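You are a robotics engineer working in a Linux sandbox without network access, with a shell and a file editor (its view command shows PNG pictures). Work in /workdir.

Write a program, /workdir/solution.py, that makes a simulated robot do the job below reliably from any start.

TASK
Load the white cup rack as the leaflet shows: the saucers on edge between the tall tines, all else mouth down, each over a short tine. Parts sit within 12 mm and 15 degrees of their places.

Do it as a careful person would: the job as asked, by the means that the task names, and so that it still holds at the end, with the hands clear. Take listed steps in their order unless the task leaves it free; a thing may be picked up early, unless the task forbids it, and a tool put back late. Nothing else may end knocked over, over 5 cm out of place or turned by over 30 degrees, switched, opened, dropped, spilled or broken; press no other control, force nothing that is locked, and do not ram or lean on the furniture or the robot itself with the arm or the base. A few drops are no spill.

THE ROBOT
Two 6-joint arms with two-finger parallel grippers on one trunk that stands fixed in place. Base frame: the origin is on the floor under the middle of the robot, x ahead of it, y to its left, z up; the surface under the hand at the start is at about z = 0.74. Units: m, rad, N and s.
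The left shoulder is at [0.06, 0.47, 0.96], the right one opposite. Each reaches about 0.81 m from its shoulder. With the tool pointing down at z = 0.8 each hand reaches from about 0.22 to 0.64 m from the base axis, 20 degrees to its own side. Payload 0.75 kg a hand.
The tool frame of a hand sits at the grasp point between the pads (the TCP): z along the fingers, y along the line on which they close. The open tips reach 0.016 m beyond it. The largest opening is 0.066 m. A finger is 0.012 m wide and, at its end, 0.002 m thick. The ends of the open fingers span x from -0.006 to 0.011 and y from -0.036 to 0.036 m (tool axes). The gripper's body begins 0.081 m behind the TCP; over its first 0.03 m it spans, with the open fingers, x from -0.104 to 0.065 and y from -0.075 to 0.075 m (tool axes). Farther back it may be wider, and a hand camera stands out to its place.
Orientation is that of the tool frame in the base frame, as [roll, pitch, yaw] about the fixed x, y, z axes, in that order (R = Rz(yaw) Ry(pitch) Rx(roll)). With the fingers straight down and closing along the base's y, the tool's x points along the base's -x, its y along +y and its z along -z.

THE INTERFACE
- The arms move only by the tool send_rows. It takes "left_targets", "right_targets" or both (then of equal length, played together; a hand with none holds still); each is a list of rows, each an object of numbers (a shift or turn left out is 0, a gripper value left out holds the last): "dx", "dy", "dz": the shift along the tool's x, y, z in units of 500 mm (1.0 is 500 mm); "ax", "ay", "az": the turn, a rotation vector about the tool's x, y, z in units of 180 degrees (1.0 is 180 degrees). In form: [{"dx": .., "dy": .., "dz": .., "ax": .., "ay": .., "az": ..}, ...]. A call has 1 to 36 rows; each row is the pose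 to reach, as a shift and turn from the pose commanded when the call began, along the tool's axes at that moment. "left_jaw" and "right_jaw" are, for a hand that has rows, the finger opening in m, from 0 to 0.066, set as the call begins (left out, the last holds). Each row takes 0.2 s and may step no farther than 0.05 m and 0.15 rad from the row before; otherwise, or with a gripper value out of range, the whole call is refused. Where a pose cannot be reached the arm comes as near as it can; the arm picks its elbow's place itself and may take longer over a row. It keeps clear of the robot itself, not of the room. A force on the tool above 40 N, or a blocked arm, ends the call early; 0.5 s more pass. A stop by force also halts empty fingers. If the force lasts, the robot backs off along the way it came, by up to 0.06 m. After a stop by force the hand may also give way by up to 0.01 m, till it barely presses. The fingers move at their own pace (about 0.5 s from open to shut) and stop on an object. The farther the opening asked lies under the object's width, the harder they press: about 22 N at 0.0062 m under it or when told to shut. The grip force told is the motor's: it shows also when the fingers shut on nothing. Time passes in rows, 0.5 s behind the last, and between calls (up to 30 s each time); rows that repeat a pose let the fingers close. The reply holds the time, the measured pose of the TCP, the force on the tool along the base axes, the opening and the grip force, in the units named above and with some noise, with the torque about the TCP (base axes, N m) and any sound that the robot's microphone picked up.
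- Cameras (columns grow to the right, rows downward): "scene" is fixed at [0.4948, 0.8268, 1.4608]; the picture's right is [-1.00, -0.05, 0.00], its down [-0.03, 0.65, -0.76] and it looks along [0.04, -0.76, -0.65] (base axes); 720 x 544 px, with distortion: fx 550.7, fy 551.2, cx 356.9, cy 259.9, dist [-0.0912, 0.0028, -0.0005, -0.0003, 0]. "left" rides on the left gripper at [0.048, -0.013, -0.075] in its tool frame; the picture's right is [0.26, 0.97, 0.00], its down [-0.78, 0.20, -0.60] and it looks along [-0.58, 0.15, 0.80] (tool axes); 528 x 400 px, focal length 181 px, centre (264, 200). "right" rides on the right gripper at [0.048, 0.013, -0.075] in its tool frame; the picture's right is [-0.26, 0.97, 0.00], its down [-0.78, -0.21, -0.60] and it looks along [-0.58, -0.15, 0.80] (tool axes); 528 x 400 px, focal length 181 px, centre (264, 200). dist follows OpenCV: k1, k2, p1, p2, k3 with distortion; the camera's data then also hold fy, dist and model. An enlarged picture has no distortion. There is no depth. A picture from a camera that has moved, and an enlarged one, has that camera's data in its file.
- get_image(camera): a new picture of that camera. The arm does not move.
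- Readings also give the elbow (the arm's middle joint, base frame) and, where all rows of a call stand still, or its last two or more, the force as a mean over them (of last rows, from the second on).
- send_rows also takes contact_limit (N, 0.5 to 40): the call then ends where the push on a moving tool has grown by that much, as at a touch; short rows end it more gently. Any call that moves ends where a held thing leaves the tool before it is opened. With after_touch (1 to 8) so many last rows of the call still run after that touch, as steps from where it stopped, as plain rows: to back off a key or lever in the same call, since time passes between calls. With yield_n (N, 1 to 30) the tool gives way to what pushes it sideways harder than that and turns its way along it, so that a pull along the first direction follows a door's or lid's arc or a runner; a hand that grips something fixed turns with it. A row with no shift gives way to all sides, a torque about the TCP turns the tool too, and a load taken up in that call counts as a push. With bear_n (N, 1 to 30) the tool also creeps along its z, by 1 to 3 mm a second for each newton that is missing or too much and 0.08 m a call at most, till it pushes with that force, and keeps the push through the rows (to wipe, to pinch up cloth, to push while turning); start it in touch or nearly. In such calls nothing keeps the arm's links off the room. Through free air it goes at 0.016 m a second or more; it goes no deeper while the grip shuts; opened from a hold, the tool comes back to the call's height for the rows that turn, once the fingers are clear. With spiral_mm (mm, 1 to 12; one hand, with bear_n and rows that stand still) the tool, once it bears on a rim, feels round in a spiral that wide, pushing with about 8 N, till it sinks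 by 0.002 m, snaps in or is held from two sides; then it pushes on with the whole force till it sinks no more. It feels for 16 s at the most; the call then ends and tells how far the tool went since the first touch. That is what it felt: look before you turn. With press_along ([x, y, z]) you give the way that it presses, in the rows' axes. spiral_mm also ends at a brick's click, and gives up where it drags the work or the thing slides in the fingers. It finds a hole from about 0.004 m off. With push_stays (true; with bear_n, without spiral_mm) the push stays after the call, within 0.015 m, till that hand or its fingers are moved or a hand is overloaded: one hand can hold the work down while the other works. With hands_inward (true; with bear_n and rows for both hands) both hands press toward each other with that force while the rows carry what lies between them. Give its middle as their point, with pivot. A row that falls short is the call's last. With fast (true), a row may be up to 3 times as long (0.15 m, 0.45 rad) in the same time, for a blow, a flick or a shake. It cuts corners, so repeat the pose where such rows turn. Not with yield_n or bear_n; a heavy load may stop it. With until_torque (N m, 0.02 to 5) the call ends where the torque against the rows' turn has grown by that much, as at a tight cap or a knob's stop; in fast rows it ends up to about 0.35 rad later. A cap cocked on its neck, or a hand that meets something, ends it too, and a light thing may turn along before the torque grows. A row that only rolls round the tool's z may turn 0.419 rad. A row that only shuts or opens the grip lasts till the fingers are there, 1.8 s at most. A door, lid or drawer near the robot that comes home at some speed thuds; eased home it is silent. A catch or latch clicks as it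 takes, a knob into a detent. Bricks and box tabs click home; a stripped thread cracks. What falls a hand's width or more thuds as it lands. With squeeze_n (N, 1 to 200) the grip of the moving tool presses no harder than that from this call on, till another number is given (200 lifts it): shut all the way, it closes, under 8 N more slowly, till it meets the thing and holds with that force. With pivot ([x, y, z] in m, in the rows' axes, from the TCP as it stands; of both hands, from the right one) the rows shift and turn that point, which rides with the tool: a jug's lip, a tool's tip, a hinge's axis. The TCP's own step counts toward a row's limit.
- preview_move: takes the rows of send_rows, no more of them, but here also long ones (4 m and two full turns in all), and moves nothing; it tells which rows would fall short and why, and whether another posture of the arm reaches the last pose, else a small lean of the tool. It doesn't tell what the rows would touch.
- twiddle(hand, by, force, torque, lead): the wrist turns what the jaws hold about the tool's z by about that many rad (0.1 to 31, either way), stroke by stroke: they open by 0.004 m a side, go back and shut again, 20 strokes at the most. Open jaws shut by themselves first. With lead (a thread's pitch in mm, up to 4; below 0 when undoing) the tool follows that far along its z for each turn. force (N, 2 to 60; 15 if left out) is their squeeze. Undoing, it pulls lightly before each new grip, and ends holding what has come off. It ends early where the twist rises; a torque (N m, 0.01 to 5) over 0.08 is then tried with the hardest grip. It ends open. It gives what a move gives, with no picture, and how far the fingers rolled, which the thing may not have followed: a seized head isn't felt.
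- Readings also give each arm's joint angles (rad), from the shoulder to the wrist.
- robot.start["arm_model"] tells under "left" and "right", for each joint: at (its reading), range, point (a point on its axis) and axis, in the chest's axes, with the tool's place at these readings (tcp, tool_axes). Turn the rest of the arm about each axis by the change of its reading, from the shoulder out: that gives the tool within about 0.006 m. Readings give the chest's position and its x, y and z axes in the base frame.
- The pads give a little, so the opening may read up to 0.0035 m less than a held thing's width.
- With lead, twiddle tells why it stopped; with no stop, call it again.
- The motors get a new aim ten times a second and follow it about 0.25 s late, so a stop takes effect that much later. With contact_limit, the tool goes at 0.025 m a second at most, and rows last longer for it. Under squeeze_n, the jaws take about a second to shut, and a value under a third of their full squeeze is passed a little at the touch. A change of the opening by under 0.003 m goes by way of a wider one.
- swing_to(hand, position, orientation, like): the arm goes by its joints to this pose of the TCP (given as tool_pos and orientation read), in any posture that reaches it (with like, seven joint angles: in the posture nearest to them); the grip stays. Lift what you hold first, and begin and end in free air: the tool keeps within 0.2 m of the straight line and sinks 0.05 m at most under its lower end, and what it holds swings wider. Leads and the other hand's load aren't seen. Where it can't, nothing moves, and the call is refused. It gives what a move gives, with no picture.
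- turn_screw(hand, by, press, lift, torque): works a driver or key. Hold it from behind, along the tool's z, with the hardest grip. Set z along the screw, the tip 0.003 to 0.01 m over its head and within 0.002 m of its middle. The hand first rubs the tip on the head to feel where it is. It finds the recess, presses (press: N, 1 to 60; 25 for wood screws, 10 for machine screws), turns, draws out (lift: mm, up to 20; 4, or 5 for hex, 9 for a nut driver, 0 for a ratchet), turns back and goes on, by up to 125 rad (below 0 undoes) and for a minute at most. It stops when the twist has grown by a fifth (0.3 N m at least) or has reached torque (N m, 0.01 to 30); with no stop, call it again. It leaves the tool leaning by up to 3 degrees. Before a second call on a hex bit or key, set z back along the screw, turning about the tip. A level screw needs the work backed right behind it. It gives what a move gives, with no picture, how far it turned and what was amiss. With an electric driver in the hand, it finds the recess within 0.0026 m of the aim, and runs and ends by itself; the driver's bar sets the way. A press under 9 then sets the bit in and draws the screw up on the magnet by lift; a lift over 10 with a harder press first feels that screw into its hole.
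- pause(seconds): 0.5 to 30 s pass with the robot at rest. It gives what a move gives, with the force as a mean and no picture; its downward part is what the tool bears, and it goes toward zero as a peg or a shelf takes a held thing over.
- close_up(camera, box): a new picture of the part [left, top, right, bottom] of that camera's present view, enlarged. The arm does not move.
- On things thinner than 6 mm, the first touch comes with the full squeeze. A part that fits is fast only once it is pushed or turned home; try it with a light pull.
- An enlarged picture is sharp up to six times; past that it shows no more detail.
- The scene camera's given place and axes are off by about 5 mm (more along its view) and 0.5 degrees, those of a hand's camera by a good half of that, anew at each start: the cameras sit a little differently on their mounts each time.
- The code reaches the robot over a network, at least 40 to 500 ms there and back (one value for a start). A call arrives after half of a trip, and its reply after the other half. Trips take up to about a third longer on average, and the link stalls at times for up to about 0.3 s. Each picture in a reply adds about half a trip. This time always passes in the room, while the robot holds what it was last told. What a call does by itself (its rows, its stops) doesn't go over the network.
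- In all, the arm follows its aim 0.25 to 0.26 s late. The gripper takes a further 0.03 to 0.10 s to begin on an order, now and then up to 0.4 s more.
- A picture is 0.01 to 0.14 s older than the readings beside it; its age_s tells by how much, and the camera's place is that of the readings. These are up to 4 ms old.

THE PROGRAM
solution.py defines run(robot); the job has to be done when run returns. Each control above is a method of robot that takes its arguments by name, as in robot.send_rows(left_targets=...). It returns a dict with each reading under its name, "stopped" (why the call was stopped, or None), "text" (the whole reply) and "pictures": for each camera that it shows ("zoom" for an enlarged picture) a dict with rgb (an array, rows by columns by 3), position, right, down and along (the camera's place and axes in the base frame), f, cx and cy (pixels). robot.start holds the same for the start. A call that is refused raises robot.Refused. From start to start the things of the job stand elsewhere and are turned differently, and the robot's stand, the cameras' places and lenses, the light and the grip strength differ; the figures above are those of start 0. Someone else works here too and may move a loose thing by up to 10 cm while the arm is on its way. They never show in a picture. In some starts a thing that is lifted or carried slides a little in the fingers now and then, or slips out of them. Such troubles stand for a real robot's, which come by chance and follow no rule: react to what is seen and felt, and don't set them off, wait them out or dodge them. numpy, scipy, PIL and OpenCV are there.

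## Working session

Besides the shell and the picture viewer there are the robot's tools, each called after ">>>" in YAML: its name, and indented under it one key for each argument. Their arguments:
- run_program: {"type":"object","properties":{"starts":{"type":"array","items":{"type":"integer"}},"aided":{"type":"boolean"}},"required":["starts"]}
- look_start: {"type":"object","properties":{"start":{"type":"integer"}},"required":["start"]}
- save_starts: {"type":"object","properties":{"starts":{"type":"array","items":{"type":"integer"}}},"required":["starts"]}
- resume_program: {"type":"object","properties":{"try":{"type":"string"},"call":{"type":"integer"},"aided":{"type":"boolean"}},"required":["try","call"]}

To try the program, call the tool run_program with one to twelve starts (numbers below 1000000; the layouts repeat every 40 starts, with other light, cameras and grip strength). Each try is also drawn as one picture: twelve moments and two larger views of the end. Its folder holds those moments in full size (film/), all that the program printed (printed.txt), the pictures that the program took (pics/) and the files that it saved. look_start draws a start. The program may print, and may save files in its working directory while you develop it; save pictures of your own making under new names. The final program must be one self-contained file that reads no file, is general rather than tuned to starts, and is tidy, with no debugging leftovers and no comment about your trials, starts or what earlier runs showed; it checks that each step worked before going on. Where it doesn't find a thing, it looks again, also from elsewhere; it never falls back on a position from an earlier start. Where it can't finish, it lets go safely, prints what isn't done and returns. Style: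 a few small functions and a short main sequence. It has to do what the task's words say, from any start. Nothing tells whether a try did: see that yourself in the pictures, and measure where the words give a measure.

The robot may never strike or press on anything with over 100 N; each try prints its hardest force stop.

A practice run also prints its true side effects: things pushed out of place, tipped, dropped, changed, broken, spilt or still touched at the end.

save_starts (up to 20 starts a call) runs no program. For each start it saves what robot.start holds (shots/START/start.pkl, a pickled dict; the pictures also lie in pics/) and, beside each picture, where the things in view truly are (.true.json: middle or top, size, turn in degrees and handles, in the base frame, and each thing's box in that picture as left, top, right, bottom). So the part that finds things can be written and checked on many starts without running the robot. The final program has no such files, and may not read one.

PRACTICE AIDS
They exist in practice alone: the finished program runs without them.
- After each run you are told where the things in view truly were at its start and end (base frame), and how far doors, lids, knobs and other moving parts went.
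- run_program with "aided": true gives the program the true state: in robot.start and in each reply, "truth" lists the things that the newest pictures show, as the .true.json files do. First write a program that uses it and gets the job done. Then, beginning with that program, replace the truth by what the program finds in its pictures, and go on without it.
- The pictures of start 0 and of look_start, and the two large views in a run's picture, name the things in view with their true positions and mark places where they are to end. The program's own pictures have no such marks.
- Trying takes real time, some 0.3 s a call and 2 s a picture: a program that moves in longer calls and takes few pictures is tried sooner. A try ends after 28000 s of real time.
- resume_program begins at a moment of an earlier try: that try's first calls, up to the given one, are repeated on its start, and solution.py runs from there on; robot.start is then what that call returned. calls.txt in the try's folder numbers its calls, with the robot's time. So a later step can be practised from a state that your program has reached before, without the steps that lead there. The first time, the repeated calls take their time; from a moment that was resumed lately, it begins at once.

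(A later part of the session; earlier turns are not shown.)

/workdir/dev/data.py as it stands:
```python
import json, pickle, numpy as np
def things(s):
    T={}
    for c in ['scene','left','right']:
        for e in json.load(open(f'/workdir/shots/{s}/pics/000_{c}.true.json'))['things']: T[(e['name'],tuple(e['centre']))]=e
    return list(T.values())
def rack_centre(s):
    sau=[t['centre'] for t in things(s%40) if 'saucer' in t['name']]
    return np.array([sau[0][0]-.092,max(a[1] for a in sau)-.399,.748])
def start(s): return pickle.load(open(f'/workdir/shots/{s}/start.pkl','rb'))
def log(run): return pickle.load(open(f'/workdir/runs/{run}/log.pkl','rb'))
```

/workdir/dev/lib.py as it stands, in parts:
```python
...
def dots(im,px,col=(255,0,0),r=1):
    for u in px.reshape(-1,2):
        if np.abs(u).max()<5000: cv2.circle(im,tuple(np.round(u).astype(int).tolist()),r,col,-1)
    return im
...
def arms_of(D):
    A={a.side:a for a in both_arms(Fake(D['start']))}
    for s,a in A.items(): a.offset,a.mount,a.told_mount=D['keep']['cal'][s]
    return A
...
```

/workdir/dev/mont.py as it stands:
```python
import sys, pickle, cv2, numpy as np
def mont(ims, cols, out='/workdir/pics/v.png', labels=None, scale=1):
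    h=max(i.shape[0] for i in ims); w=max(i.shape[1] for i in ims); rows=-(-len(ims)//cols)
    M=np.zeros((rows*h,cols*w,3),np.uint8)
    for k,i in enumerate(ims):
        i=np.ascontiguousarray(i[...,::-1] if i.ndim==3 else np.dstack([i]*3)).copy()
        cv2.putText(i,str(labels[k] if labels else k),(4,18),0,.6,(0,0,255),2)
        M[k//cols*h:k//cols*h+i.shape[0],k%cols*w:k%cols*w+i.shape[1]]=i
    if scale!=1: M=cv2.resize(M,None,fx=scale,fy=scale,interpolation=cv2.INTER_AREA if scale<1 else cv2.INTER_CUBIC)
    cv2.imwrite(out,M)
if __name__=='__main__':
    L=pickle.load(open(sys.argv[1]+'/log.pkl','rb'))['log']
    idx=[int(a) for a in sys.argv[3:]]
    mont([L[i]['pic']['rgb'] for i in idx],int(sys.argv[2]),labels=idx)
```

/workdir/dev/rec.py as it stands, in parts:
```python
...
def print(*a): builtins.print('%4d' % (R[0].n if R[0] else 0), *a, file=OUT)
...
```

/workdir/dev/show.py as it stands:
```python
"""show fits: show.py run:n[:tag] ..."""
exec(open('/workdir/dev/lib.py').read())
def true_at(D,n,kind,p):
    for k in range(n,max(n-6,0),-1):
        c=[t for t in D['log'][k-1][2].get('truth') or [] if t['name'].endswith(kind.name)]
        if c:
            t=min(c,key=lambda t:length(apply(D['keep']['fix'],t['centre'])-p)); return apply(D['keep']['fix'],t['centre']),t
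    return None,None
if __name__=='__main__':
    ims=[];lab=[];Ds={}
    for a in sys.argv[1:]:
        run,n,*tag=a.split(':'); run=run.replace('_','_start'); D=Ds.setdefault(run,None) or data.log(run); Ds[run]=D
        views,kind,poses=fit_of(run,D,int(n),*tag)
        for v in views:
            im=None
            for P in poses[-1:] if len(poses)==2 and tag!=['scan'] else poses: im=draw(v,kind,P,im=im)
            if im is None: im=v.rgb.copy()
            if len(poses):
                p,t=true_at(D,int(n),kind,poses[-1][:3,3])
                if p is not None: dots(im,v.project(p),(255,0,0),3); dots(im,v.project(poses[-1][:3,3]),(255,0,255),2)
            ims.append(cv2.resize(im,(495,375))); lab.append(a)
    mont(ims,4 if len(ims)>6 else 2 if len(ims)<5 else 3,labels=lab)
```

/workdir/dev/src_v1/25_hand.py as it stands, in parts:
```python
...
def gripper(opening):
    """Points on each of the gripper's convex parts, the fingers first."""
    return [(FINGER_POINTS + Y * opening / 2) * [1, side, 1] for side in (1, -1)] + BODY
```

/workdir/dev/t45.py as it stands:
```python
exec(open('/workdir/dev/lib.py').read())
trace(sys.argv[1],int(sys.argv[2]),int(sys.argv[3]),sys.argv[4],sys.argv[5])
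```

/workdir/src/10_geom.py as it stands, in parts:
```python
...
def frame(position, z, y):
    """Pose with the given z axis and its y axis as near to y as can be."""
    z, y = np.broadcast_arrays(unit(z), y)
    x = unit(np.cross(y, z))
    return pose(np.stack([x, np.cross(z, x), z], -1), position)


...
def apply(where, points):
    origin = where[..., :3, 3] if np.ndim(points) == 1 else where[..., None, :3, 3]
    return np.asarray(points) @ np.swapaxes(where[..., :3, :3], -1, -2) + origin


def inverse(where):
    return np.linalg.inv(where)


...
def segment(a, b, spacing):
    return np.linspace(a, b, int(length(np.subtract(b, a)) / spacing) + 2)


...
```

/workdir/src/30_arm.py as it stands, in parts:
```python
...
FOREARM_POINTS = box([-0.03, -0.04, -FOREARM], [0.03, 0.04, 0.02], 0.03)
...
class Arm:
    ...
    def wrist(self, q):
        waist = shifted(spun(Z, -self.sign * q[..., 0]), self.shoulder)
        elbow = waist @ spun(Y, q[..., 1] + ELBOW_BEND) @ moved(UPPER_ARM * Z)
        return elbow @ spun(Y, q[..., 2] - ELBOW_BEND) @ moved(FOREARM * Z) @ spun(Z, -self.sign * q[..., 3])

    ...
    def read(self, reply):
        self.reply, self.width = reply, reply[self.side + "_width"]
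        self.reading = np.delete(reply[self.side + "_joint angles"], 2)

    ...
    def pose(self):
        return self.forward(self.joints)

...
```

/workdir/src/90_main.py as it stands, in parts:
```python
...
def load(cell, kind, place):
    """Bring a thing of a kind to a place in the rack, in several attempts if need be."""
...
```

View /workdir/runs/020_start24/film.png

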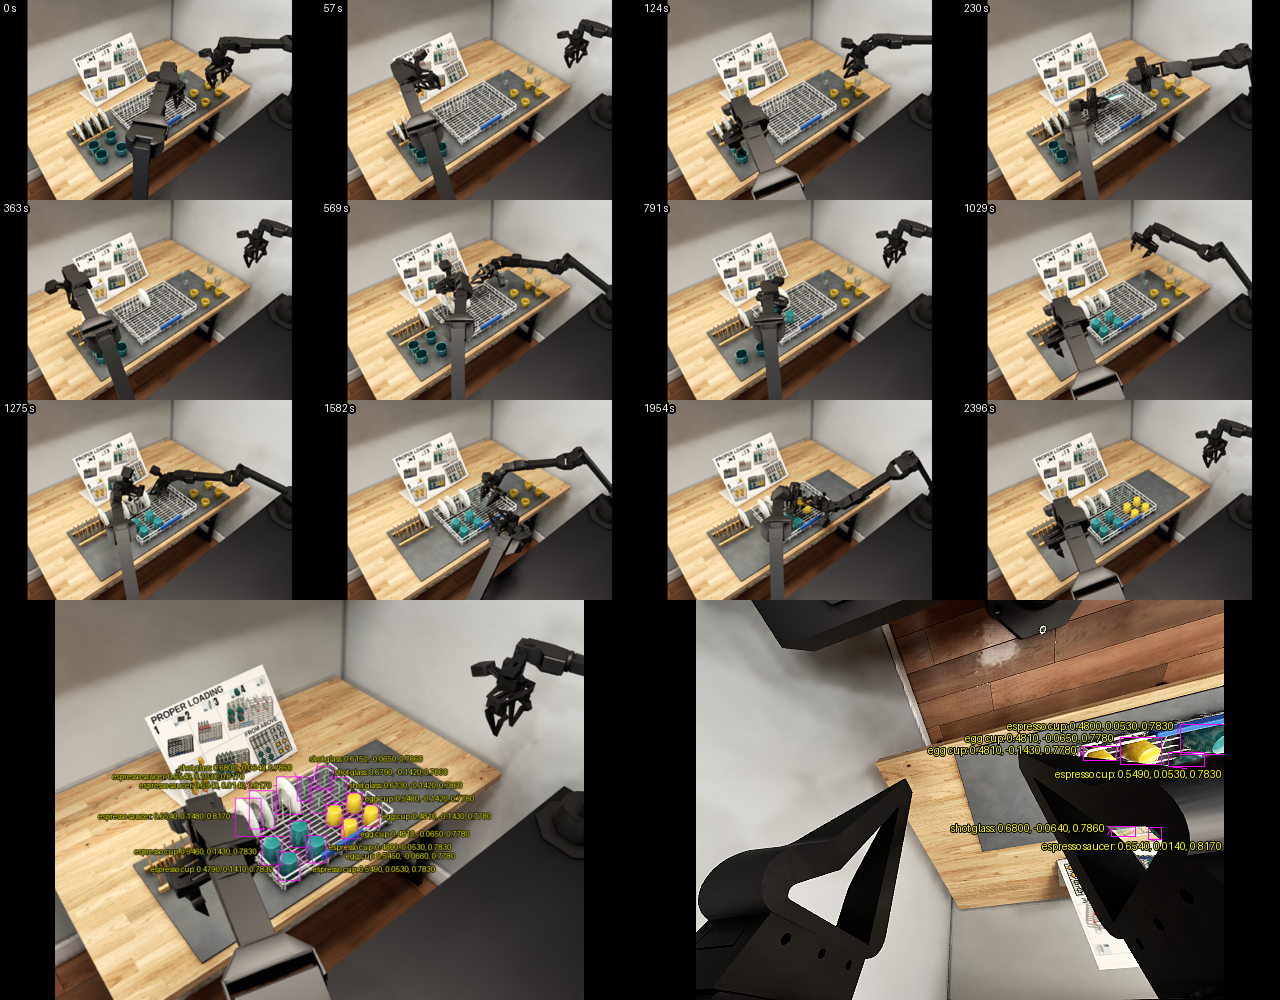

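```bash
cd /workdir && export OMP_NUM_THREADS=1 OPENBLAS_NUM_THREADS=1; cat > dev/t70.py <<'E'
"""joint trace: t70.py run a b side"""
exec(open('/workdir/dev/lib.py').read())
run,a,b,side=sys.argv[1],int(sys.argv[2]),int(sys.argv[3]),sys.argv[4]
D=data.log(run); A=arms_of(D)[side]; rk=inverse(D['keep']['rack'])
print('offset',A.offset)
for n in range(a,b+1):
    nm,k,o=D['log'][n-1]
    if side+'_joint angles' not in o: print(n,nm); continue
    A.read(o); T=A.pose
    print(n,nm[:4],'%.1f'%o['t'],'tcp',(1000*apply(rk,T[:3,3])).round(0),'q',A.reading.round(3),'w%.0f'%(1000*A.width),o[side+'_force'],(o['stopped'] or '')[:60], 'OOR' if 'out of reach' in o['text'] else '')
E
python3 dev/t70.py 020_start1 194 204 right; python3 dev/t70.py 020_start1 253 277 right; python3 dev/t70.py 020_start2 128 152 right;  python3 dev/t70.py 020_start5 438 449 right; sed -n '259,262p' runs/020_start1/calls.txt | cut -c1-300
```

```text
offset [ 0.0245  0.0053  0.0004 -0.0806  0.0131  0.0312]
194 send 435.8 tcp [-128. -399.  311.] q [ 0.257 -0.365  1.939  0.082  1.555  0.255] w66 [5.1, 1.1, -0.2]  
195 send 448.2 tcp [-128. -399.  311.] q [ 0.257 -0.367  1.939  0.082  1.555  0.255] w66 [4.0, 1.0, 0.0]  
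196 send 450.6 tcp [-128. -399.  311.] q [ 0.257 -0.367  1.939  0.082  1.555  0.255] w66 [3.5, 0.5, -0.5]  
197 send 456.2 tcp [-205.  -19.  226.] q [ 1.555  0.291  1.812 -1.126  1.087  0.293] w66 [-0.8, -12.9, 1.2]  
198 close_up
199 close_up
200 send 461.9 tcp [-263. -131.  112.] q [0.958 0.25  2.058 0.714 1.005 0.056] w65 [-6.0, -1.5, 0.8] stopped in row 19 (right hand): the force on the tool passed 
201 send 463.4 tcp [-258. -134.  110.] q [0.951 0.25  2.056 0.688 1.002 0.045] w66 [-3.1, -2.6, 2.5]  
202 send 464.7 tcp [-257. -134.  110.] q [0.951 0.25  2.056 0.686 1.002 0.045] w66 [-2.6, -2.9, 2.2]  
203 send 468.4 tcp [-122. -402.  316.] q [ 0.241 -0.375  1.929  0.08   1.536  0.215] w66 [3.3, 0.6, -7.1]  
204 swin 469.2 tcp [-126. -400.  316.] q [ 0.255 -0.375  1.929  0.079  1.552  0.25 ] w66 [3.0, 0.7, -1.7]  
offset [ 0.0245  0.0053  0.0004 -0.0806  0.0131  0.0312]
253 send 587.9 tcp [-16. -28. 182.] q [0.565 0.586 1.663 1.723 1.018 1.107] w52 [-2.2, -1.8, 2.3]  
254 send 598.2 tcp [-34. 137. 135.] q [ 1.047  1.07   0.471  0.066  1.063 -0.014] w52 [-14.3, -24.5, -1.5]  
255 send 598.9 tcp [-35. 138. 133.] q [ 1.049  1.079  0.457  0.065  1.072 -0.014] w52 [-14.6, -27.8, -2.1]  
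256 send 606.8 tcp [-35. 138. 134.] q [ 1.049  1.08   0.452  0.065  1.075 -0.014] w52 [-11.1, -21.9, -0.8]  
257 send 608.6 tcp [-35. 138. 134.] q [ 1.049  1.082  0.45   0.065  1.075 -0.014] w52 [-12.3, -21.3, -1.0]  
258 close_up
259 close_up
260 send 610.8 tcp [-36. 137. 119.] q [ 1.03   1.133  0.391  0.14   1.112 -0.136] w52 [-15.0, -22.6, -1.1]  
261 send 611.8 tcp [-37. 136.  98.] q [ 1.03   1.152  0.414  0.14   1.091 -0.141] w52 [7.2, 15.0, 1.3]  
262 send 613.2 tcp [-37. 136.  98.] q [ 1.03   1.152  0.414  0.14   1.091 -0.141] w52 [7.1, 13.8, 0.4]  
263 send 614.6 tcp [-37. 136. 100.] q [ 1.03   1.148  0.417  0.14   1.087 -0.141] w52 [-11.8, -19.0, -3.7]  
264 send 622.4 tcp [-36. 137. 103.] q [ 1.03   1.148  0.41   0.141  1.091 -0.141] w52 [-6.3, -8.9, -1.6]  
265 send 623.8 tcp [-35. 136. 103.] q [ 1.028  1.148  0.41   0.141  1.091 -0.141] w52 [-5.9, -8.9, -0.9]  
266 send 625.0 tcp [-41. 127.  99.] q [ 1.028  1.103  0.499  0.145  1.087 -0.148] w52 [-16.6, -26.7, -1.4] stopped in row 3 (right hand): the force on the tool passed  
267 send 626.4 tcp [-41. 127.  99.] q [ 1.028  1.107  0.492  0.145  1.089 -0.148] w52 [-15.2, -25.2, -1.1]  
268 send 627.8 tcp [-41. 127.  99.] q [ 1.028  1.107  0.492  0.145  1.091 -0.148] w52 [-13.7, -22.6, -0.7]  
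269 send 629.2 tcp [-41. 128. 100.] q [ 1.028  1.107  0.49   0.145  1.091 -0.148] w52 [-13.9, -21.9, -0.2]  
270 swin 630.0 tcp [-41. 128. 100.] q [ 1.028  1.107  0.49   0.145  1.091 -0.148] w52 [-13.0, -19.8, -0.2]  
271 send 631.0 tcp [-45. 120.  93.] q [ 1.028  1.075  0.569  0.143  1.07  -0.15 ] w52 [-15.6, -25.2, -1.1] stopped in row 3 (right hand): the force on the tool passed  
272 send 632.4 tcp [-44. 121.  93.] q [ 1.028  1.077  0.565  0.143  1.068 -0.15 ] w52 [2.1, 4.3, 2.5]  
273 send 633.8 tcp [-44. 121.  93.] q [ 1.028  1.077  0.567  0.143  1.066 -0.15 ] w52 [0.8, 2.3, 2.6]  
274 send 635.3 tcp [-44. 121.  91.] q [ 1.028  1.079  0.567  0.143  1.066 -0.15 ] w52 [2.0, 2.7, 2.8]  
275 swin 636.1 tcp [-44. 121.  91.] q [ 1.028  1.079  0.567  0.143  1.066 -0.15 ] w52 [1.2, 3.0, 2.2]  
276 send 637.9 tcp [-55.  96. 160.] q [ 1.023  0.838  0.806  0.145  1.056 -0.159] w52 [14.7, 27.3, -1.7]  
277 swin 638.7 tcp [-55.  93. 159.] q [ 1.021  0.836  0.812  0.147  1.063 -0.161] w52 [9.6, 16.5, -0.4]  
offset [-0.0103 -0.0031  0.0082  0.019  -0.0042  0.0029]
128 send 358.0 tcp [-50. -44. 168.] q [0.614 0.482 1.395 0.157 1.009 1.67 ] w4 [2.2, 0.1, 7.0]  
129 send 359.8 tcp [-51. -43. 167.] q [0.616 0.483 1.395 0.157 1.009 1.667] w4 [1.4, 0.9, 4.7]  
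130 send 361.3 tcp [-51. -42. 167.] q [0.618 0.483 1.396 0.157 1.009 1.667] w4 [0.2, 0.6, 3.9]  
131 send 366.5 tcp [-52. -43. 165.] q [0.618 0.485 1.398 0.157 1.009 1.667] w4 [-2.7, -1.6, 2.0]  
132 send 372.1 tcp [ 57.  51. 178.] q [ 0.74   1.08   0.302 -0.209  1.326  0.726] w4 [-13.6, -13.7, -0.5]  
133 send 379.4 tcp [ 57.  51. 177.] q [ 0.74   1.086  0.293 -0.209  1.332  0.726] w4 [-8.5, -10.2, 0.0]  
134 close_up
135 close_up
136 send 382.9 tcp [ 59.  48. 171.] q [ 0.724  1.103  0.274 -0.175  1.34   0.723] w4 [-7.3, -8.0, -3.8]  
137 send 384.0 tcp [ 63.  50. 160.] q [ 0.723  1.101  0.318 -0.18   1.286  0.723] w5 [18.0, 11.7, 0.2]  
138 send 385.6 tcp [ 63.  50. 160.] q [ 0.723  1.101  0.319 -0.18   1.285  0.723] w5 [16.5, 11.6, -0.2]  
139 send 387.2 tcp [ 64.  49. 160.] q [ 0.721  1.1    0.321 -0.18   1.285  0.723] w5 [15.4, 9.2, -0.4]  
140 send 394.2 tcp [ 64.  49. 161.] q [ 0.721  1.096  0.326 -0.178  1.279  0.723] w5 [12.4, 6.7, -1.0]  
141 send 396.2 tcp [ 37.  43. 223.] q [ 0.742  0.855  0.59  -0.183  1.241  0.752] w4 [27.4, 25.3, 2.9]  
142 send 399.5 tcp [ 54.  46. 164.] q [ 0.724  1.052  0.391 -0.166  1.297  0.723] w4 [4.3, 4.8, 6.3]  
143 send 404.6 tcp [ 54.  46. 164.] q [ 0.724  1.052  0.393 -0.166  1.293  0.724] w4 [2.2, 1.2, 5.7]  
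144 close_up
145 close_up
146 send 408.4 tcp [ 56.  46. 163.] q [ 0.719  1.045  0.41  -0.157  1.271  0.7  ] w4 [23.7, 20.2, 4.1]  
147 send 409.6 tcp [ 65.  51. 172.] q [ 0.716  1.045  0.398 -0.159  1.227  0.702] w4 [14.6, 9.5, 3.7]  
148 send 410.8 tcp [ 63.  55. 182.] q [ 0.723  1.044  0.37  -0.161  1.244  0.71 ] w4 [6.9, 1.9, 2.1]  
149 send 412.1 tcp [ 56.  68. 182.] q [ 0.74   1.075  0.309 -0.143  1.265  0.714] w4 [8.0, 6.0, 3.0]  
150 send 413.6 tcp [ 57.  67. 180.] q [ 0.738  1.075  0.316 -0.143  1.262  0.714] w4 [8.5, 7.1, 3.0]  
151 send 415.2 tcp [ 56.  67. 179.] q [ 0.738  1.075  0.318 -0.143  1.262  0.714] w4 [7.1, 5.6, 2.3]  
152 send 420.2 tcp [ 57.  67. 179.] q [ 0.738  1.073  0.321 -0.143  1.258  0.714] w4 [7.9, 5.6, 1.8]  
offset [-0.006  -0.0016 -0.0016  0.0253 -0.0312 -0.0207]
438 send 1067.0 tcp [-56.  -2. 143.] q [ 1.073  0.801  1.328 -1.703  0.663 -0.236] w37 [-3.8, -2.9, 4.6]  
439 send 1068.7 tcp [-56.  -3. 142.] q [ 1.072  0.803  1.326 -1.703  0.663 -0.236] w37 [-4.8, -5.0, 3.1]  
440 send 1070.3 tcp [-56.  -2. 142.] q [ 1.072  0.803  1.326 -1.703  0.661 -0.236] w37 [-3.1, -4.5, 3.2]  
441 send 1075.1 tcp [-55.  -3. 141.] q [ 1.07   0.805  1.326 -1.703  0.661 -0.236] w37 [-3.2, -3.9, 2.8]  
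442 send 1081.7 tcp [  98. -142.  145.] q [ 0.553  1.065  0.457  0.113  1.15  -0.251] w37 [2.1, 2.1, 3.8]  
443 send 1087.7 tcp [  98. -143.  143.] q [ 0.552  1.066  0.459  0.113  1.15  -0.251] w37 [-3.6, -2.4, 2.3]  
444 close_up
445 close_up
446 send 1091.0 tcp [  89. -146.   96.] q [ 0.543  1.187  0.351  0.15   1.244 -0.243] w37 [1.7, 2.1, 2.4]  
447 send 1092.1 tcp [  90. -147.   93.] q [ 0.539  1.201  0.33   0.155  1.255 -0.241] w36 [-1.9, -1.2, 2.7]  
448 send 1093.5 tcp [  90. -148.   92.] q [ 0.539  1.203  0.33   0.155  1.255 -0.241] w36 [-2.4, -0.8, 3.5]  
449 send 1095.0 tcp [  89. -147.   92.] q [ 0.539  1.203  0.33   0.157  1.255 -0.241] w36 [-2.2, -1.5, 2.5]  
259 608.8 s close_up
260 610.8 s send_rows
261 611.8 s send_rows
262 613.2 s send_rows
```

```bash
cd /workdir && export OMP_NUM_THREADS=1 OPENBLAS_NUM_THREADS=1; awk '$1>=450 && $1<=720' runs/020_start1/out.txt | grep -v "check\|closing\|handover\|put$\|letting" | cut -c1-230 | sed 's/  */ /g'
```

```text
 450 verified o cup [ 0.5 0.7 -1.2 0.6 -0.7 -2.2] fit 0.53 true-est [-0.5 -0.2 1.2] tilt true 180 est 179 yaw 106
 450 ==== load shot glass [ 99. -65. 38.] t 1092
 463 scan glass [ 271. -287. 21.] 0.68 t0; glass [ 137. -247. 30.] 0.54 t0; glass [ 175. -434. 29.] 0.59 t0; glass [ 69. -510. 10.] 0.73 t84;
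 467 scan glass [ 271. -287. 21.] 0.68 t0; glass [ 137. -247. 30.] 0.54 t0; glass [ 174. -434. 29.] 0.60 t1; glass [ 69. -510. 10.] 0.80 t84;
 470 refined [ 0.2 1. 0. -0. 0. -0.2] fit 0.80 true-est [-1.2 -0.6 2. ] tilt true 84 est 84 yaw 13
 473 closed right w 40.1 phi 135 h 1 off 2.4 tool tilt 50 true-est [-1.2 -0.3 -1.6](tool) tilt true 84 est 84 yaw 14
 474 TEXT ['stopped in row 7 (right hand): the held thing left the tool; the commanded pose is now the measured one']
 474 MOVED shot glass [ 68. -600. 12.] tilt 85 tools at [1066, 95]
 474 the right arm did not finish a move: stopped in row 7 (right hand): the held thing left the tool; the commanded pose is now the measured one
 492 scan glass [ 137. -247. 30.] 0.54 t0; glass [ 271. -288. 20.] 0.66 t1; glass [ 175. -434. 29.] 0.61 t0; glass [ 67. -600. 9.] 0.67 t85;
 496 scan glass [ 137. -247. 30.] 0.54 t0; glass [ 271. -288. 20.] 0.66 t1; glass [ 68. -599. 13.] 0.72 t85; glass [ 204. -636. 16.] 0.56 t83;
 498 the right camera finds no place to look from
 513 scan glass [ 204. -636. 16.] 0.56 t83; glass [ 271. -288. 20.] 0.66 t1; glass [ 67. -601. 9.] 0.67 t84; glass [ 175. -434. 28.] 0.61 t0;
 517 scan glass [ 271. -288. 20.] 0.66 t1; glass [ 175. -434. 28.] 0.61 t0; glass [ 68. -599. 13.] 0.72 t85; glass [ 208. -637. 14.] 0.54 t84;
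 519 the right camera finds no place to look from
 534 scan glass [ 208. -637. 14.] 0.54 t84; glass [ 271. -288. 20.] 0.66 t1; glass [ 174. -434. 29.] 0.61 t1; glass [ 68. -600. 10.] 0.67 t85;
 538 scan glass [ 208. -637. 14.] 0.54 t84; glass [ 271. -288. 20.] 0.66 t1; glass [ 173. -434. 32.] 0.52 t0; glass [ 68. -600. 11.] 0.73 t85;
 543 scan glass [ 208. -637. 14.] 0.54 t84; glass [ 271. -288. 20.] 0.66 t1; glass [ 173. -434. 32.] 0.52 t0; glass [ 67. -600. 9.] 0.78 t84;
 546 refined [ 0.6 0. 0. 0. -0. 0.2] fit 0.81 true-est [-0.9 0.4 3.3] tilt true 85 est 84 yaw 0
 549 closed right w 39.9 phi 135 h 1 off 0.6 tool tilt 51 true-est [-2.3 -0.9 -2.3](tool) tilt true 85 est 84 yaw 1
 568 verified glass [ 1.3 -1.2 -0.7 0.5 0.2 0.5] fit 0.43 true-est [0.7 1.2 0.7] tilt true 180 est 179 yaw -124
 568 ==== load shot glass [ 99. -142. 38.] t 1449
 573 scan glass [ 208. -637. 14.] 0.54 t84; glass [ 271. -288. 20.] 0.66 t1; glass [ 174. -434. 28.] 0.67 t1;
 576 refined [-0. 1.1 0. -0. 0. 2.5] fit 0.73 true-est [-0.1 0. 1.9] tilt true 0 est 1 yaw -67
 578 closed right w 40.7 phi 0 h 12 off 1.2 tool tilt 1 true-est [ 0. 1.2 -2.9](tool) tilt true 2 est 0 yaw -68
 588 closed left w 38.8 phi 90 h -0 off 0.3 tool tilt 20 true-est [ 1.3 0.4 -0.5](tool) tilt true 69 est 70 yaw -22
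 602 closed right w 36.7 phi 180 h -12 off 0.6 tool tilt 71 true-est [-3.1 -2.1 0.8](tool) tilt true 112 est 109 yaw -139
 621 verified glass [ 0.9 -0.1 -1.2 0.3 0.3 -3. ] fit 0.61 true-est [0.1 1.1 1.2] tilt true 180 est 180 yaw 101
 621 ==== load shot glass [ 33. -65. 38.] t 1580
 626 scan glass [ 208. -637. 14.] 0.54 t84; glass [ 271. -287. 20.] 0.72 t0;
 629 refined [-1.4 0. 0. -0. -0. 0.8] fit 0.76 true-est [1. 0.1 1.7] tilt true 0 est 0 yaw -108
 632 closed right w 38.9 phi 29 h -1 off 0.1 tool tilt 28 true-est [-3.4 0.3 -2.3](tool) tilt true 0 est 1 yaw -109
 642 closed left w 37.7 phi 150 h -13 off 0.3 tool tilt 78 true-est [-1. -0.3 -1.2](tool) tilt true 98 est 95 yaw -143
 668 verified glass [-1.5 -3. -1.2 -0.1 -1. -0.8] fit 0.58 true-est [-0.5 1. 1.2] tilt true 180 est 179 yaw 40
 668 ==== load shot glass [ 33. -142. 38.] t 1688
 674 scan glass [ 208. -637. 14.] 0.54 t84;
 674 the shot glass is not where it was
 689 scan glass [ 208. -637. 14.] 0.54 t84;
 693 scan glass [ 211. -633. 19.] 0.56 t84;
 698 scan glass [ 211. -633. 19.] 0.56 t84;
 698 the shot glass is not where it was
 713 scan glass [ 211. -633. 19.] 0.56 t84;
 717 scan glass [ 212. -636. 15.] 0.51 t84;
```

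```bash
cd /workdir && export OMP_NUM_THREADS=1 OPENBLAS_NUM_THREADS=1; python3 dev/t45.py 020_start1 469 475 right glass;  awk '$1>=385 && $1<=396' runs/020_start33/out.txt | cut -c1-200; python3 dev/t45.py 020_start33 390 396 right glass; python3 dev/t45.py 020_start2 68 76 left saucer; python3 dev/t45.py 020_start2 108 117 left saucer;  awk '$1>=378 && $1<=388' runs/020_start5/out.txt | cut -c1-200; python3 dev/t45.py 020_start5 381 388 right glass
```

```text
469 send 1165.5 tcp [  69.6 -483.6   55.7] w66.1 [-11.3, -1.3, 6.3] thing [  68. -509.   12.] in tool [18.1 -0.9 47.2] tilt 84 yaw 13 
470 clos 0.0 tcp [  69.6 -483.6   55.7] w66.1  thing [  68. -509.   12.] in tool [18.1 -0.9 47.2] tilt 84 yaw 13 
471 send 1167.5 tcp [  68.3 -505.7   18.3] w66.1 [3.6, 1.7, 5.0] thing [  68. -509.   12.] in tool [ 2.9 -0.1  6.5] tilt 84 yaw 13 
472 send 1168.5 tcp [  69.1 -505.    15.7] w66.1 [2.1, 1.8, 4.9] thing [  68. -509.   12.] in tool [ 0.6 -1.3  5.3] tilt 84 yaw 13 
473 send 1170.5 tcp [  69.1 -505.    14.7] w40.1 [-4.9, -1.5, 5.9] thing [  69. -508.   12.] in tool [ 0.2 -0.3  4. ] tilt 84 yaw 14 {'right_jaw': 0.0}
474 send 1173.0 tcp [  68.5 -503.7   91.8] w0.0 [-1.2, 0.4, -0.6] thing [  68. -600.   12.] in tool [  1.1  -6.5 124.9] tilt 85 yaw 0 
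475 send 1174.4 tcp [  68.5 -503.7   91.8] w0.0 [-0.4, -0.5, 0.6] thing [  67. -600.   12.] in tool [  1.3  -7.5 124.9] tilt 85 yaw 0 {'left_jaw': 0.066}
 387 scan glass [  64. -235.   31.] 0.53 t0; glass [-132. -479.   21.] 0.60 t0; glass [ 111. -430.   30.] 0.57 t0; glass [ 244. -376.   13.] 0.78 t85;
 390   refined [ 0.8 -0.6  0.  -0.   0.   0.3] fit 0.83 true-est [ 2.3  3.8 -0.8] tilt true 84 est 85 yaw 80
 393   before closing right true-est [ 0.7 -3.9  2. ](tool) tilt true 84 est 85 yaw 80
 394   closed right w 40.6 phi 128 h 1 off 0.3 tool tilt 44 true-est [ 1.4 -3.4  2.7](tool) tilt true 84 est 84 yaw 83
 395    TEXT ['stopped in row 7 (right hand): the held thing left the tool; the commanded pose is now the measured one']
 395    MOVED shot glass [ 257. -379.   12.] tilt 84 tools at [929, 82]
 395 the right arm did not finish a move: stopped in row 7 (right hand): the held thing left the tool; the commanded pose is now the measured one
390 clos 0.0 tcp [-185.7 -141.2  228.9] w65.9  thing [  66. -232.   30.] in tool [-264.5  -72.   189.8] tilt 0 yaw -22 
391 send 943.9 tcp [ 236.2 -376.    13.9] w65.5 [-26.8, -8.4, 7.1] thing [ 247. -373.   12.] in tool [ 6.1 -3.9  8.7] tilt 84 yaw 80 
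392 send 944.9 tcp [ 238.6 -375.1   18.5] w65.5 [-28.4, -9.5, 7.8] thing [ 247. -373.   12.] in tool [ 1.2 -2.6 10.4] tilt 84 yaw 80 
393 send 946.0 tcp [ 238.1 -375.7   17.8] w65.5 [-22.3, -6.7, 6.0] thing [ 247. -373.   12.] in tool [ 2.1 -3.3 10.3] tilt 84 yaw 80 
394 send 948.0 tcp [ 238.2 -375.7   17.2] w40.6 [-11.0, -3.8, 5.7] thing [ 248. -373.   12.] in tool [ 3.2 -3.4 10.5] tilt 84 yaw 83 {'right_jaw': 0.0}
395 send 950.1 tcp [ 236.8 -376.9   92. ] w0.1 [-6.3, -2.2, 1.1] thing [ 257. -379.   12.] in tool [-41.1   2.2  71.6] tilt 84 yaw 84 
396 send 951.6 tcp [ 236.5 -377.    90.5] w0.1 [-5.2, -2.0, 1.9] thing [ 257. -379.   12.] in tool [-39.8   2.   70.8] tilt 84 yaw 84 {'left_jaw': 0.066}
68 send 200.6 tcp [ 73.9 390.2 143.6] w21.9 [5.1, -2.4, 5.1] thing [ 90. 399.  60.] in tool [ 5.1 -7.9 85.1] tilt 89 yaw -90 
69 clos 0.0 tcp [ 73.9 390.2 143.6] w21.9  thing [ 90. 399.  60.] in tool [ 5.1 -7.9 85.1] tilt 89 yaw -90 
70 send 202.9 tcp [ 80.5 395.9 108.8] w21.9 [3.3, -3.2, 5.8] thing [ 90. 399.  60.] in tool [ 2.9 -6.8 49.3] tilt 89 yaw -90 
71 send 205.1 tcp [ 80.4 398.1 107.6] w4.3 [5.1, -4.2, 8.4] thing [ 90. 398.  60.] in tool [ 2.5 -9.9 47.5] tilt 89 yaw -87 {'left_jaw': 0.0}
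72 send 207.5 tcp [ 80.1 400.9 194.9] w4.0 [-5.0, 2.0, -10.2] thing [ 82. 402. 131.] in tool [ 13.1 -11.9  61.4] tilt 85 yaw -154 
73 send 212.7 tcp [-80.8   1.1 145.5] w2.7 [-9.8, 20.9, 0.1] thing [-55. -18.  87.] in tool [ 14.2 -12.6  64. ] tilt 92 yaw -50 
74 send 217.3 tcp [-80.7   0.4 145.4] w2.7 [-7.7, 15.2, 1.3] thing [-55. -18.  87.] in tool [ 14.7 -12.2  63.6] tilt 92 yaw -50 {'right_jaw': 0.066}
75 clos 0.0 tcp [-80.7   0.4 145.4] w2.7  thing [-55. -18.  87.] in tool [ 14.7 -12.2  63.6] tilt 92 yaw -50 
76 clos 0.0 tcp [-80.7   0.4 145.4] w2.7  thing [-55. -18.  87.] in tool [ 14.7 -12.2  63.6] tilt 92 yaw -50 
108 clos 0.0 tcp [-184.   176.7  284.1] w65.9  thing [ 90. 261.  60.] in tool [-284.5   86.8  209.5] tilt 89 yaw -90 
109 send 296.7 tcp [ 78.5 348.8 106.3] w22.1 [2.3, -1.8, 6.2] thing [ 90. 353.  60.] in tool [ 1.6 -6.4 47.4] tilt 89 yaw -90 
110 send 297.9 tcp [ 78.4 349.7 108. ] w22.1 [-23.6, 12.1, -1.5] thing [ 90. 353.  60.] in tool [ 1.9 -7.9 48.8] tilt 89 yaw -90 
111 send 300.0 tcp [ 79.1 350.7 108. ] w4.4 [8.1, -6.2, 6.1] thing [ 90. 352.  60.] in tool [ 2.5 -9.8 48.2] tilt 90 yaw -80 {'left_jaw': 0.0}
112 send 302.4 tcp [ 78.7 352.9 191.6] w2.8 [-3.8, 2.0, -10.8] thing [ 80. 356. 122.] in tool [ 16.4 -12.5  66.5] tilt 86 yaw -156 
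113 send 307.4 tcp [-81.1   4.3 141.7] w2.7 [-11.0, 23.3, -0.8] thing [-55. -15.  82.] in tool [ 13.9 -12.8  65.3] tilt 92 yaw -49 
114 send 315.5 tcp [-82.    3.5 139.4] w2.7 [-4.9, 10.9, 1.4] thing [-56. -16.  80.] in tool [ 13.3 -12.9  65.1] tilt 92 yaw -51 {'right_jaw': 0.066}
115 send 316.8 tcp [-81.8   3.1 140.2] w2.7 [-4.7, 10.4, 0.7] thing [-56. -16.  80.] in tool [ 14.3 -13.2  65.4] tilt 92 yaw -51 {'right_jaw': 0.066}
116 clos 0.0 tcp [-81.8   3.1 140.2] w2.7  thing [-56. -16.  80.] in tool [ 14.3 -13.2  65.4] tilt 92 yaw -51 
117 clos 0.0 tcp [-81.8   3.1 140.2] w2.7  thing [-56. -16.  80.] in tool [ 14.3 -13.2  65.4] tilt 92 yaw -51 
 380 scan glass [ 160. -338.   32.] 0.58 t0; glass [  24. -431.   32.] 0.52 t0; glass [ 184. -508.   12.] 0.78 t84;
 383   refined [-1.   0.4  0.  -0.  -0.   0. ] fit 0.81 true-est [ 1.4 -0.2 -0.4] tilt true 84 est 84 yaw 18
 384   before closing right true-est [ 0.4 -0.9  1.1](tool) tilt true 84 est 84 yaw 18
 385    MOVED shot glass [ 187. -512.   12.] tilt 85 tools at [1007, 27]
 385   closed right w 37.0 phi 125 h -14 off 1.6 tool tilt 44 true-est [3.6 1.6 4. ](tool) tilt true 85 est 82 yaw 29
 386  put
381 send 941.7 tcp [ 155.7 -481.6   84.9] w66.2 [16.9, 5.6, -6.0] thing [ 185. -508.   12.] in tool [-21.9   4.2  79.9] tilt 84 yaw 18 {'right_jaw': 0.066}
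382 send 943.0 tcp [ 155.  -481.7   57. ] w66.2 [3.1, 3.2, 3.6] thing [ 185. -508.   12.] in tool [-2.5  0.3 60.1] tilt 84 yaw 18 
383 clos 0.0 tcp [ 155.  -481.7   57. ] w66.2  thing [ 185. -508.   12.] in tool [-2.5  0.3 60.1] tilt 84 yaw 18 
384 send 945.1 tcp [ 168.6 -492.    15.8] w66.2 [-18.8, -3.7, 6.1] thing [ 185. -508.   12.] in tool [13.9 -1.2 18.6] tilt 84 yaw 18 
385 send 947.2 tcp [ 170.3 -491.5   16.2] w37.0 [-1.7, 1.1, 4.4] thing [ 187. -512.   12.] in tool [16.3  1.6 21.1] tilt 85 yaw 29 {'right_jaw': 0.0}
386 send 949.2 tcp [ 166.7 -491.8   89.4] w36.8 [21.0, 5.7, -7.7] thing [ 184. -512.   86.] in tool [17.2  0.8 20.6] tilt 85 yaw 30 
387 send 956.3 tcp [ 91.  -65.  138.8] w36.1 [-0.7, -0.5, 3.0] thing [100. -63. 115.] in tool [14.  -0.3 21.3] tilt 177 yaw -25 
388 send 961.9 tcp [ 91.2 -64.8 138.4] w36.1 [-1.9, -2.1, 3.3] thing [ 99. -63. 113.] in tool [16.  -0.2 21.3] tilt 177 yaw -25 {'left_jaw': 0.066}
```

```bash
cd /workdir && export OMP_NUM_THREADS=1 OPENBLAS_NUM_THREADS=1; cat > dev/t71.py <<'E'
exec(open('/workdir/dev/lib.py').read())
for run,n,side in [('020_start1',200,'right'),('020_start1',844,'right'),('020_start7',213,'right')]:
    D=data.log(run); A=arms_of(D)[side]; o=D['log'][n-1][2]; A.read(o)
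    print(run,n,[l[:420] for l in o['text'].split('\n') if 'reach' in l or 'stopped' in l])
    print(' tcp',A.pose[:3,3],'z',A.pose[:3,2],'x',A.pose[:3,0],'q',A.joints)
    for name,P in zip(['f1','f2','rail','cam','motor','d405'],gripper(A.width)):
        W=apply(A.pose,P); i=W[:,2].argmin(); j=W[:,0].argmin(); print('  ',name,'lowest',W[i],'rearmost',W[j])
    W=apply(A.wrist(A.joints),FOREARM_POINTS); print('   forearm',W[W[:,2].argmin()])
E
python3 dev/t71.py; ls runs/020_start1/film | head -20; python3 dev/show.py 020_1:496:scan 020_1:693:scan
```

```text
020_start1 200 ["stopped in row 19 (right hand): the force on the tool passed its limit at 40 N (the readings are from after the stop) (hand on the robot's body); the commanded pose is now the measured one"]
 tcp [ 0.1646 -0.1319  0.8605] z [-0.462   0.2152 -0.8604] x [-0.8013 -0.517   0.3009] q [0.9825 0.2553 2.0584 0.6334 1.0181 0.0872]
   f1 lowest [ 0.1473 -0.0999  0.8592] rearmost [ 0.1375 -0.1035  0.8635]
   f2 lowest [ 0.173  -0.1559  0.8314] rearmost [ 0.1632 -0.1595  0.8357]
   rail lowest [ 0.2471 -0.2009  0.8884] rearmost [ 0.1517 -0.0971  0.9656]
   cam lowest [ 0.189  -0.1815  0.9198] rearmost [ 0.142  -0.156   0.9514]
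   motor lowest [ 0.2497 -0.1551  0.9275] rearmost [ 0.1834 -0.1464  0.9653]
   d405 lowest [ 0.3063 -0.1134  0.9006] rearmost [ 0.2295 -0.1157  0.9413]
   forearm [ 0.2591 -0.1976  0.9835]
020_start1 844 ["right hand out of reach, approached as far as the arm can: row 28 (row 28: the arm would meet the robot's body; short by 0.008 m and 0.017 rad)"]
 tcp [ 0.2483 -0.0841  0.8941] z [ 0.9309  0.2998 -0.2087] x [ 0.3648 -0.7926  0.4887] q [ 1.5635  0.4623  2.1994 -1.7576  1.2381  0.5652]
   f1 lowest [ 0.1975 -0.1117  0.8389] rearmost [ 0.1694 -0.1242  0.8491]
   f2 lowest [ 0.2627 -0.0595  0.9171] rearmost [ 0.1713 -0.0712  0.9336]
   rail lowest [ 0.1671 -0.1307  0.8342] rearmost [ 0.1438 -0.1382  0.8394]
   cam lowest [ 0.1886 -0.1388  0.899 ] rearmost [ 0.169  -0.1451  0.9034]
   motor lowest [ 0.1397 -0.0989  0.8774] rearmost [ 0.0206 -0.1373  0.9041]
   d405 lowest [ 0.118  -0.0366  0.8412] rearmost [ 0.0752 -0.0504  0.8508]
   forearm [ 0.0401 -0.1744  0.8973]
020_start7 213 ["right hand out of reach, approached as far as the arm can: row 19 (row 19: the arm would meet the robot's body; short by 0.004 m and 0.052 rad)"]
 tcp [ 0.1548 -0.1833  0.8472] z [-0.368  -0.3418 -0.8647] x [-0.4437 -0.7527  0.4864] q [1.1285 0.3783 1.9084 0.1919 1.3535 0.0384]
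   f1 lowest [ 0.1233 -0.1679  0.836 ] rearmost [ 0.1073 -0.1546  0.9069]
   f2 lowest [ 0.1792 -0.2064  0.8274] rearmost [ 0.1723 -0.2133  0.8331]
   rail lowest [ 0.2558 -0.1837  0.8934] rearmost [ 0.1096 -0.1317  0.9351]
   cam lowest [ 0.1923 -0.191   0.9187] rearmost [ 0.1347 -0.1873  0.9417]
   motor lowest [ 0.2279 -0.1348  0.9148] rearmost [ 0.1621 -0.153   0.95  ]
   d405 lowest [ 0.2573 -0.0793  0.8734] rearmost [ 0.1881 -0.111   0.9154]
   forearm [ 0.2546 -0.1377  0.9787]
00_0s.png
01_62s.png
02_120s.png
03_275s.png
04_448s.png
05_718s.png
06_997s.png
07_1231s.png
08_1524s.png
09_2095s.png
10_2589s.png
11_3176s.png
```

View /workdir/pics/v.png

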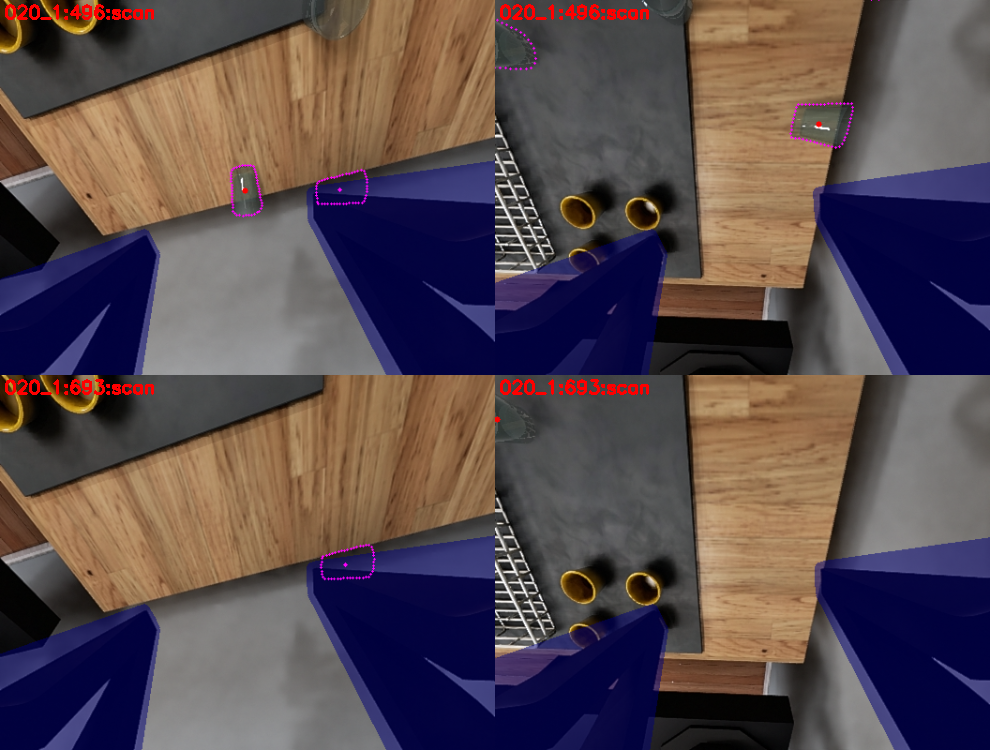

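```bash
cd /workdir && export OMP_NUM_THREADS=1 OPENBLAS_NUM_THREADS=1; cat > dev/t72.py <<'E'
exec(open('/workdir/dev/lib.py').read())
C=[];S=[]
for s in range(40):
    st=pickle.load(open('/workdir/shots/%d/start.pkl'%s,'rb')); C.append(st['chest position']); S.append(st['arm_model']['left']['point'][1])
print(np.min(C,0),np.max(C,0),np.min(S,0),np.max(S,0))
ims=[]
for s in (1,24):
    st=pickle.load(open('/workdir/shots/%d/start.pkl'%s,'rb')); p=st['pictures']['scene']; im=cv2.convertScaleAbs(p['rgb'],alpha=2.0)
    P=frame(p['position'],p['along'],p['down']); K=np.array([[p['f'],0,p['cx']],[0,p.get('fy',p['f']),p['cy']],[0,0,1]])
    def pr(X): return cv2.projectPoints(apply(inverse(P),X),np.zeros(3),np.zeros(3),K,np.array(p['dist']))[0][:,0]
    for x,z,col in ((0.19,0.833,(255,0,0)),(0.21,0.833,(0,255,0)),(0.17,0.833,(0,0,255))):
        dots(im,pr(segment([x,-.7,z],[x,.6,z],.03)),col,1)
    ims.append(im)
mont(ims,2)
E
python3 dev/t72.py
```

```text
[-0.0002 -0.0002  0.9598] [0.0003 0.0002 0.9602] [0.06 0.47 0.  ] [0.06 0.47 0.  ]
```

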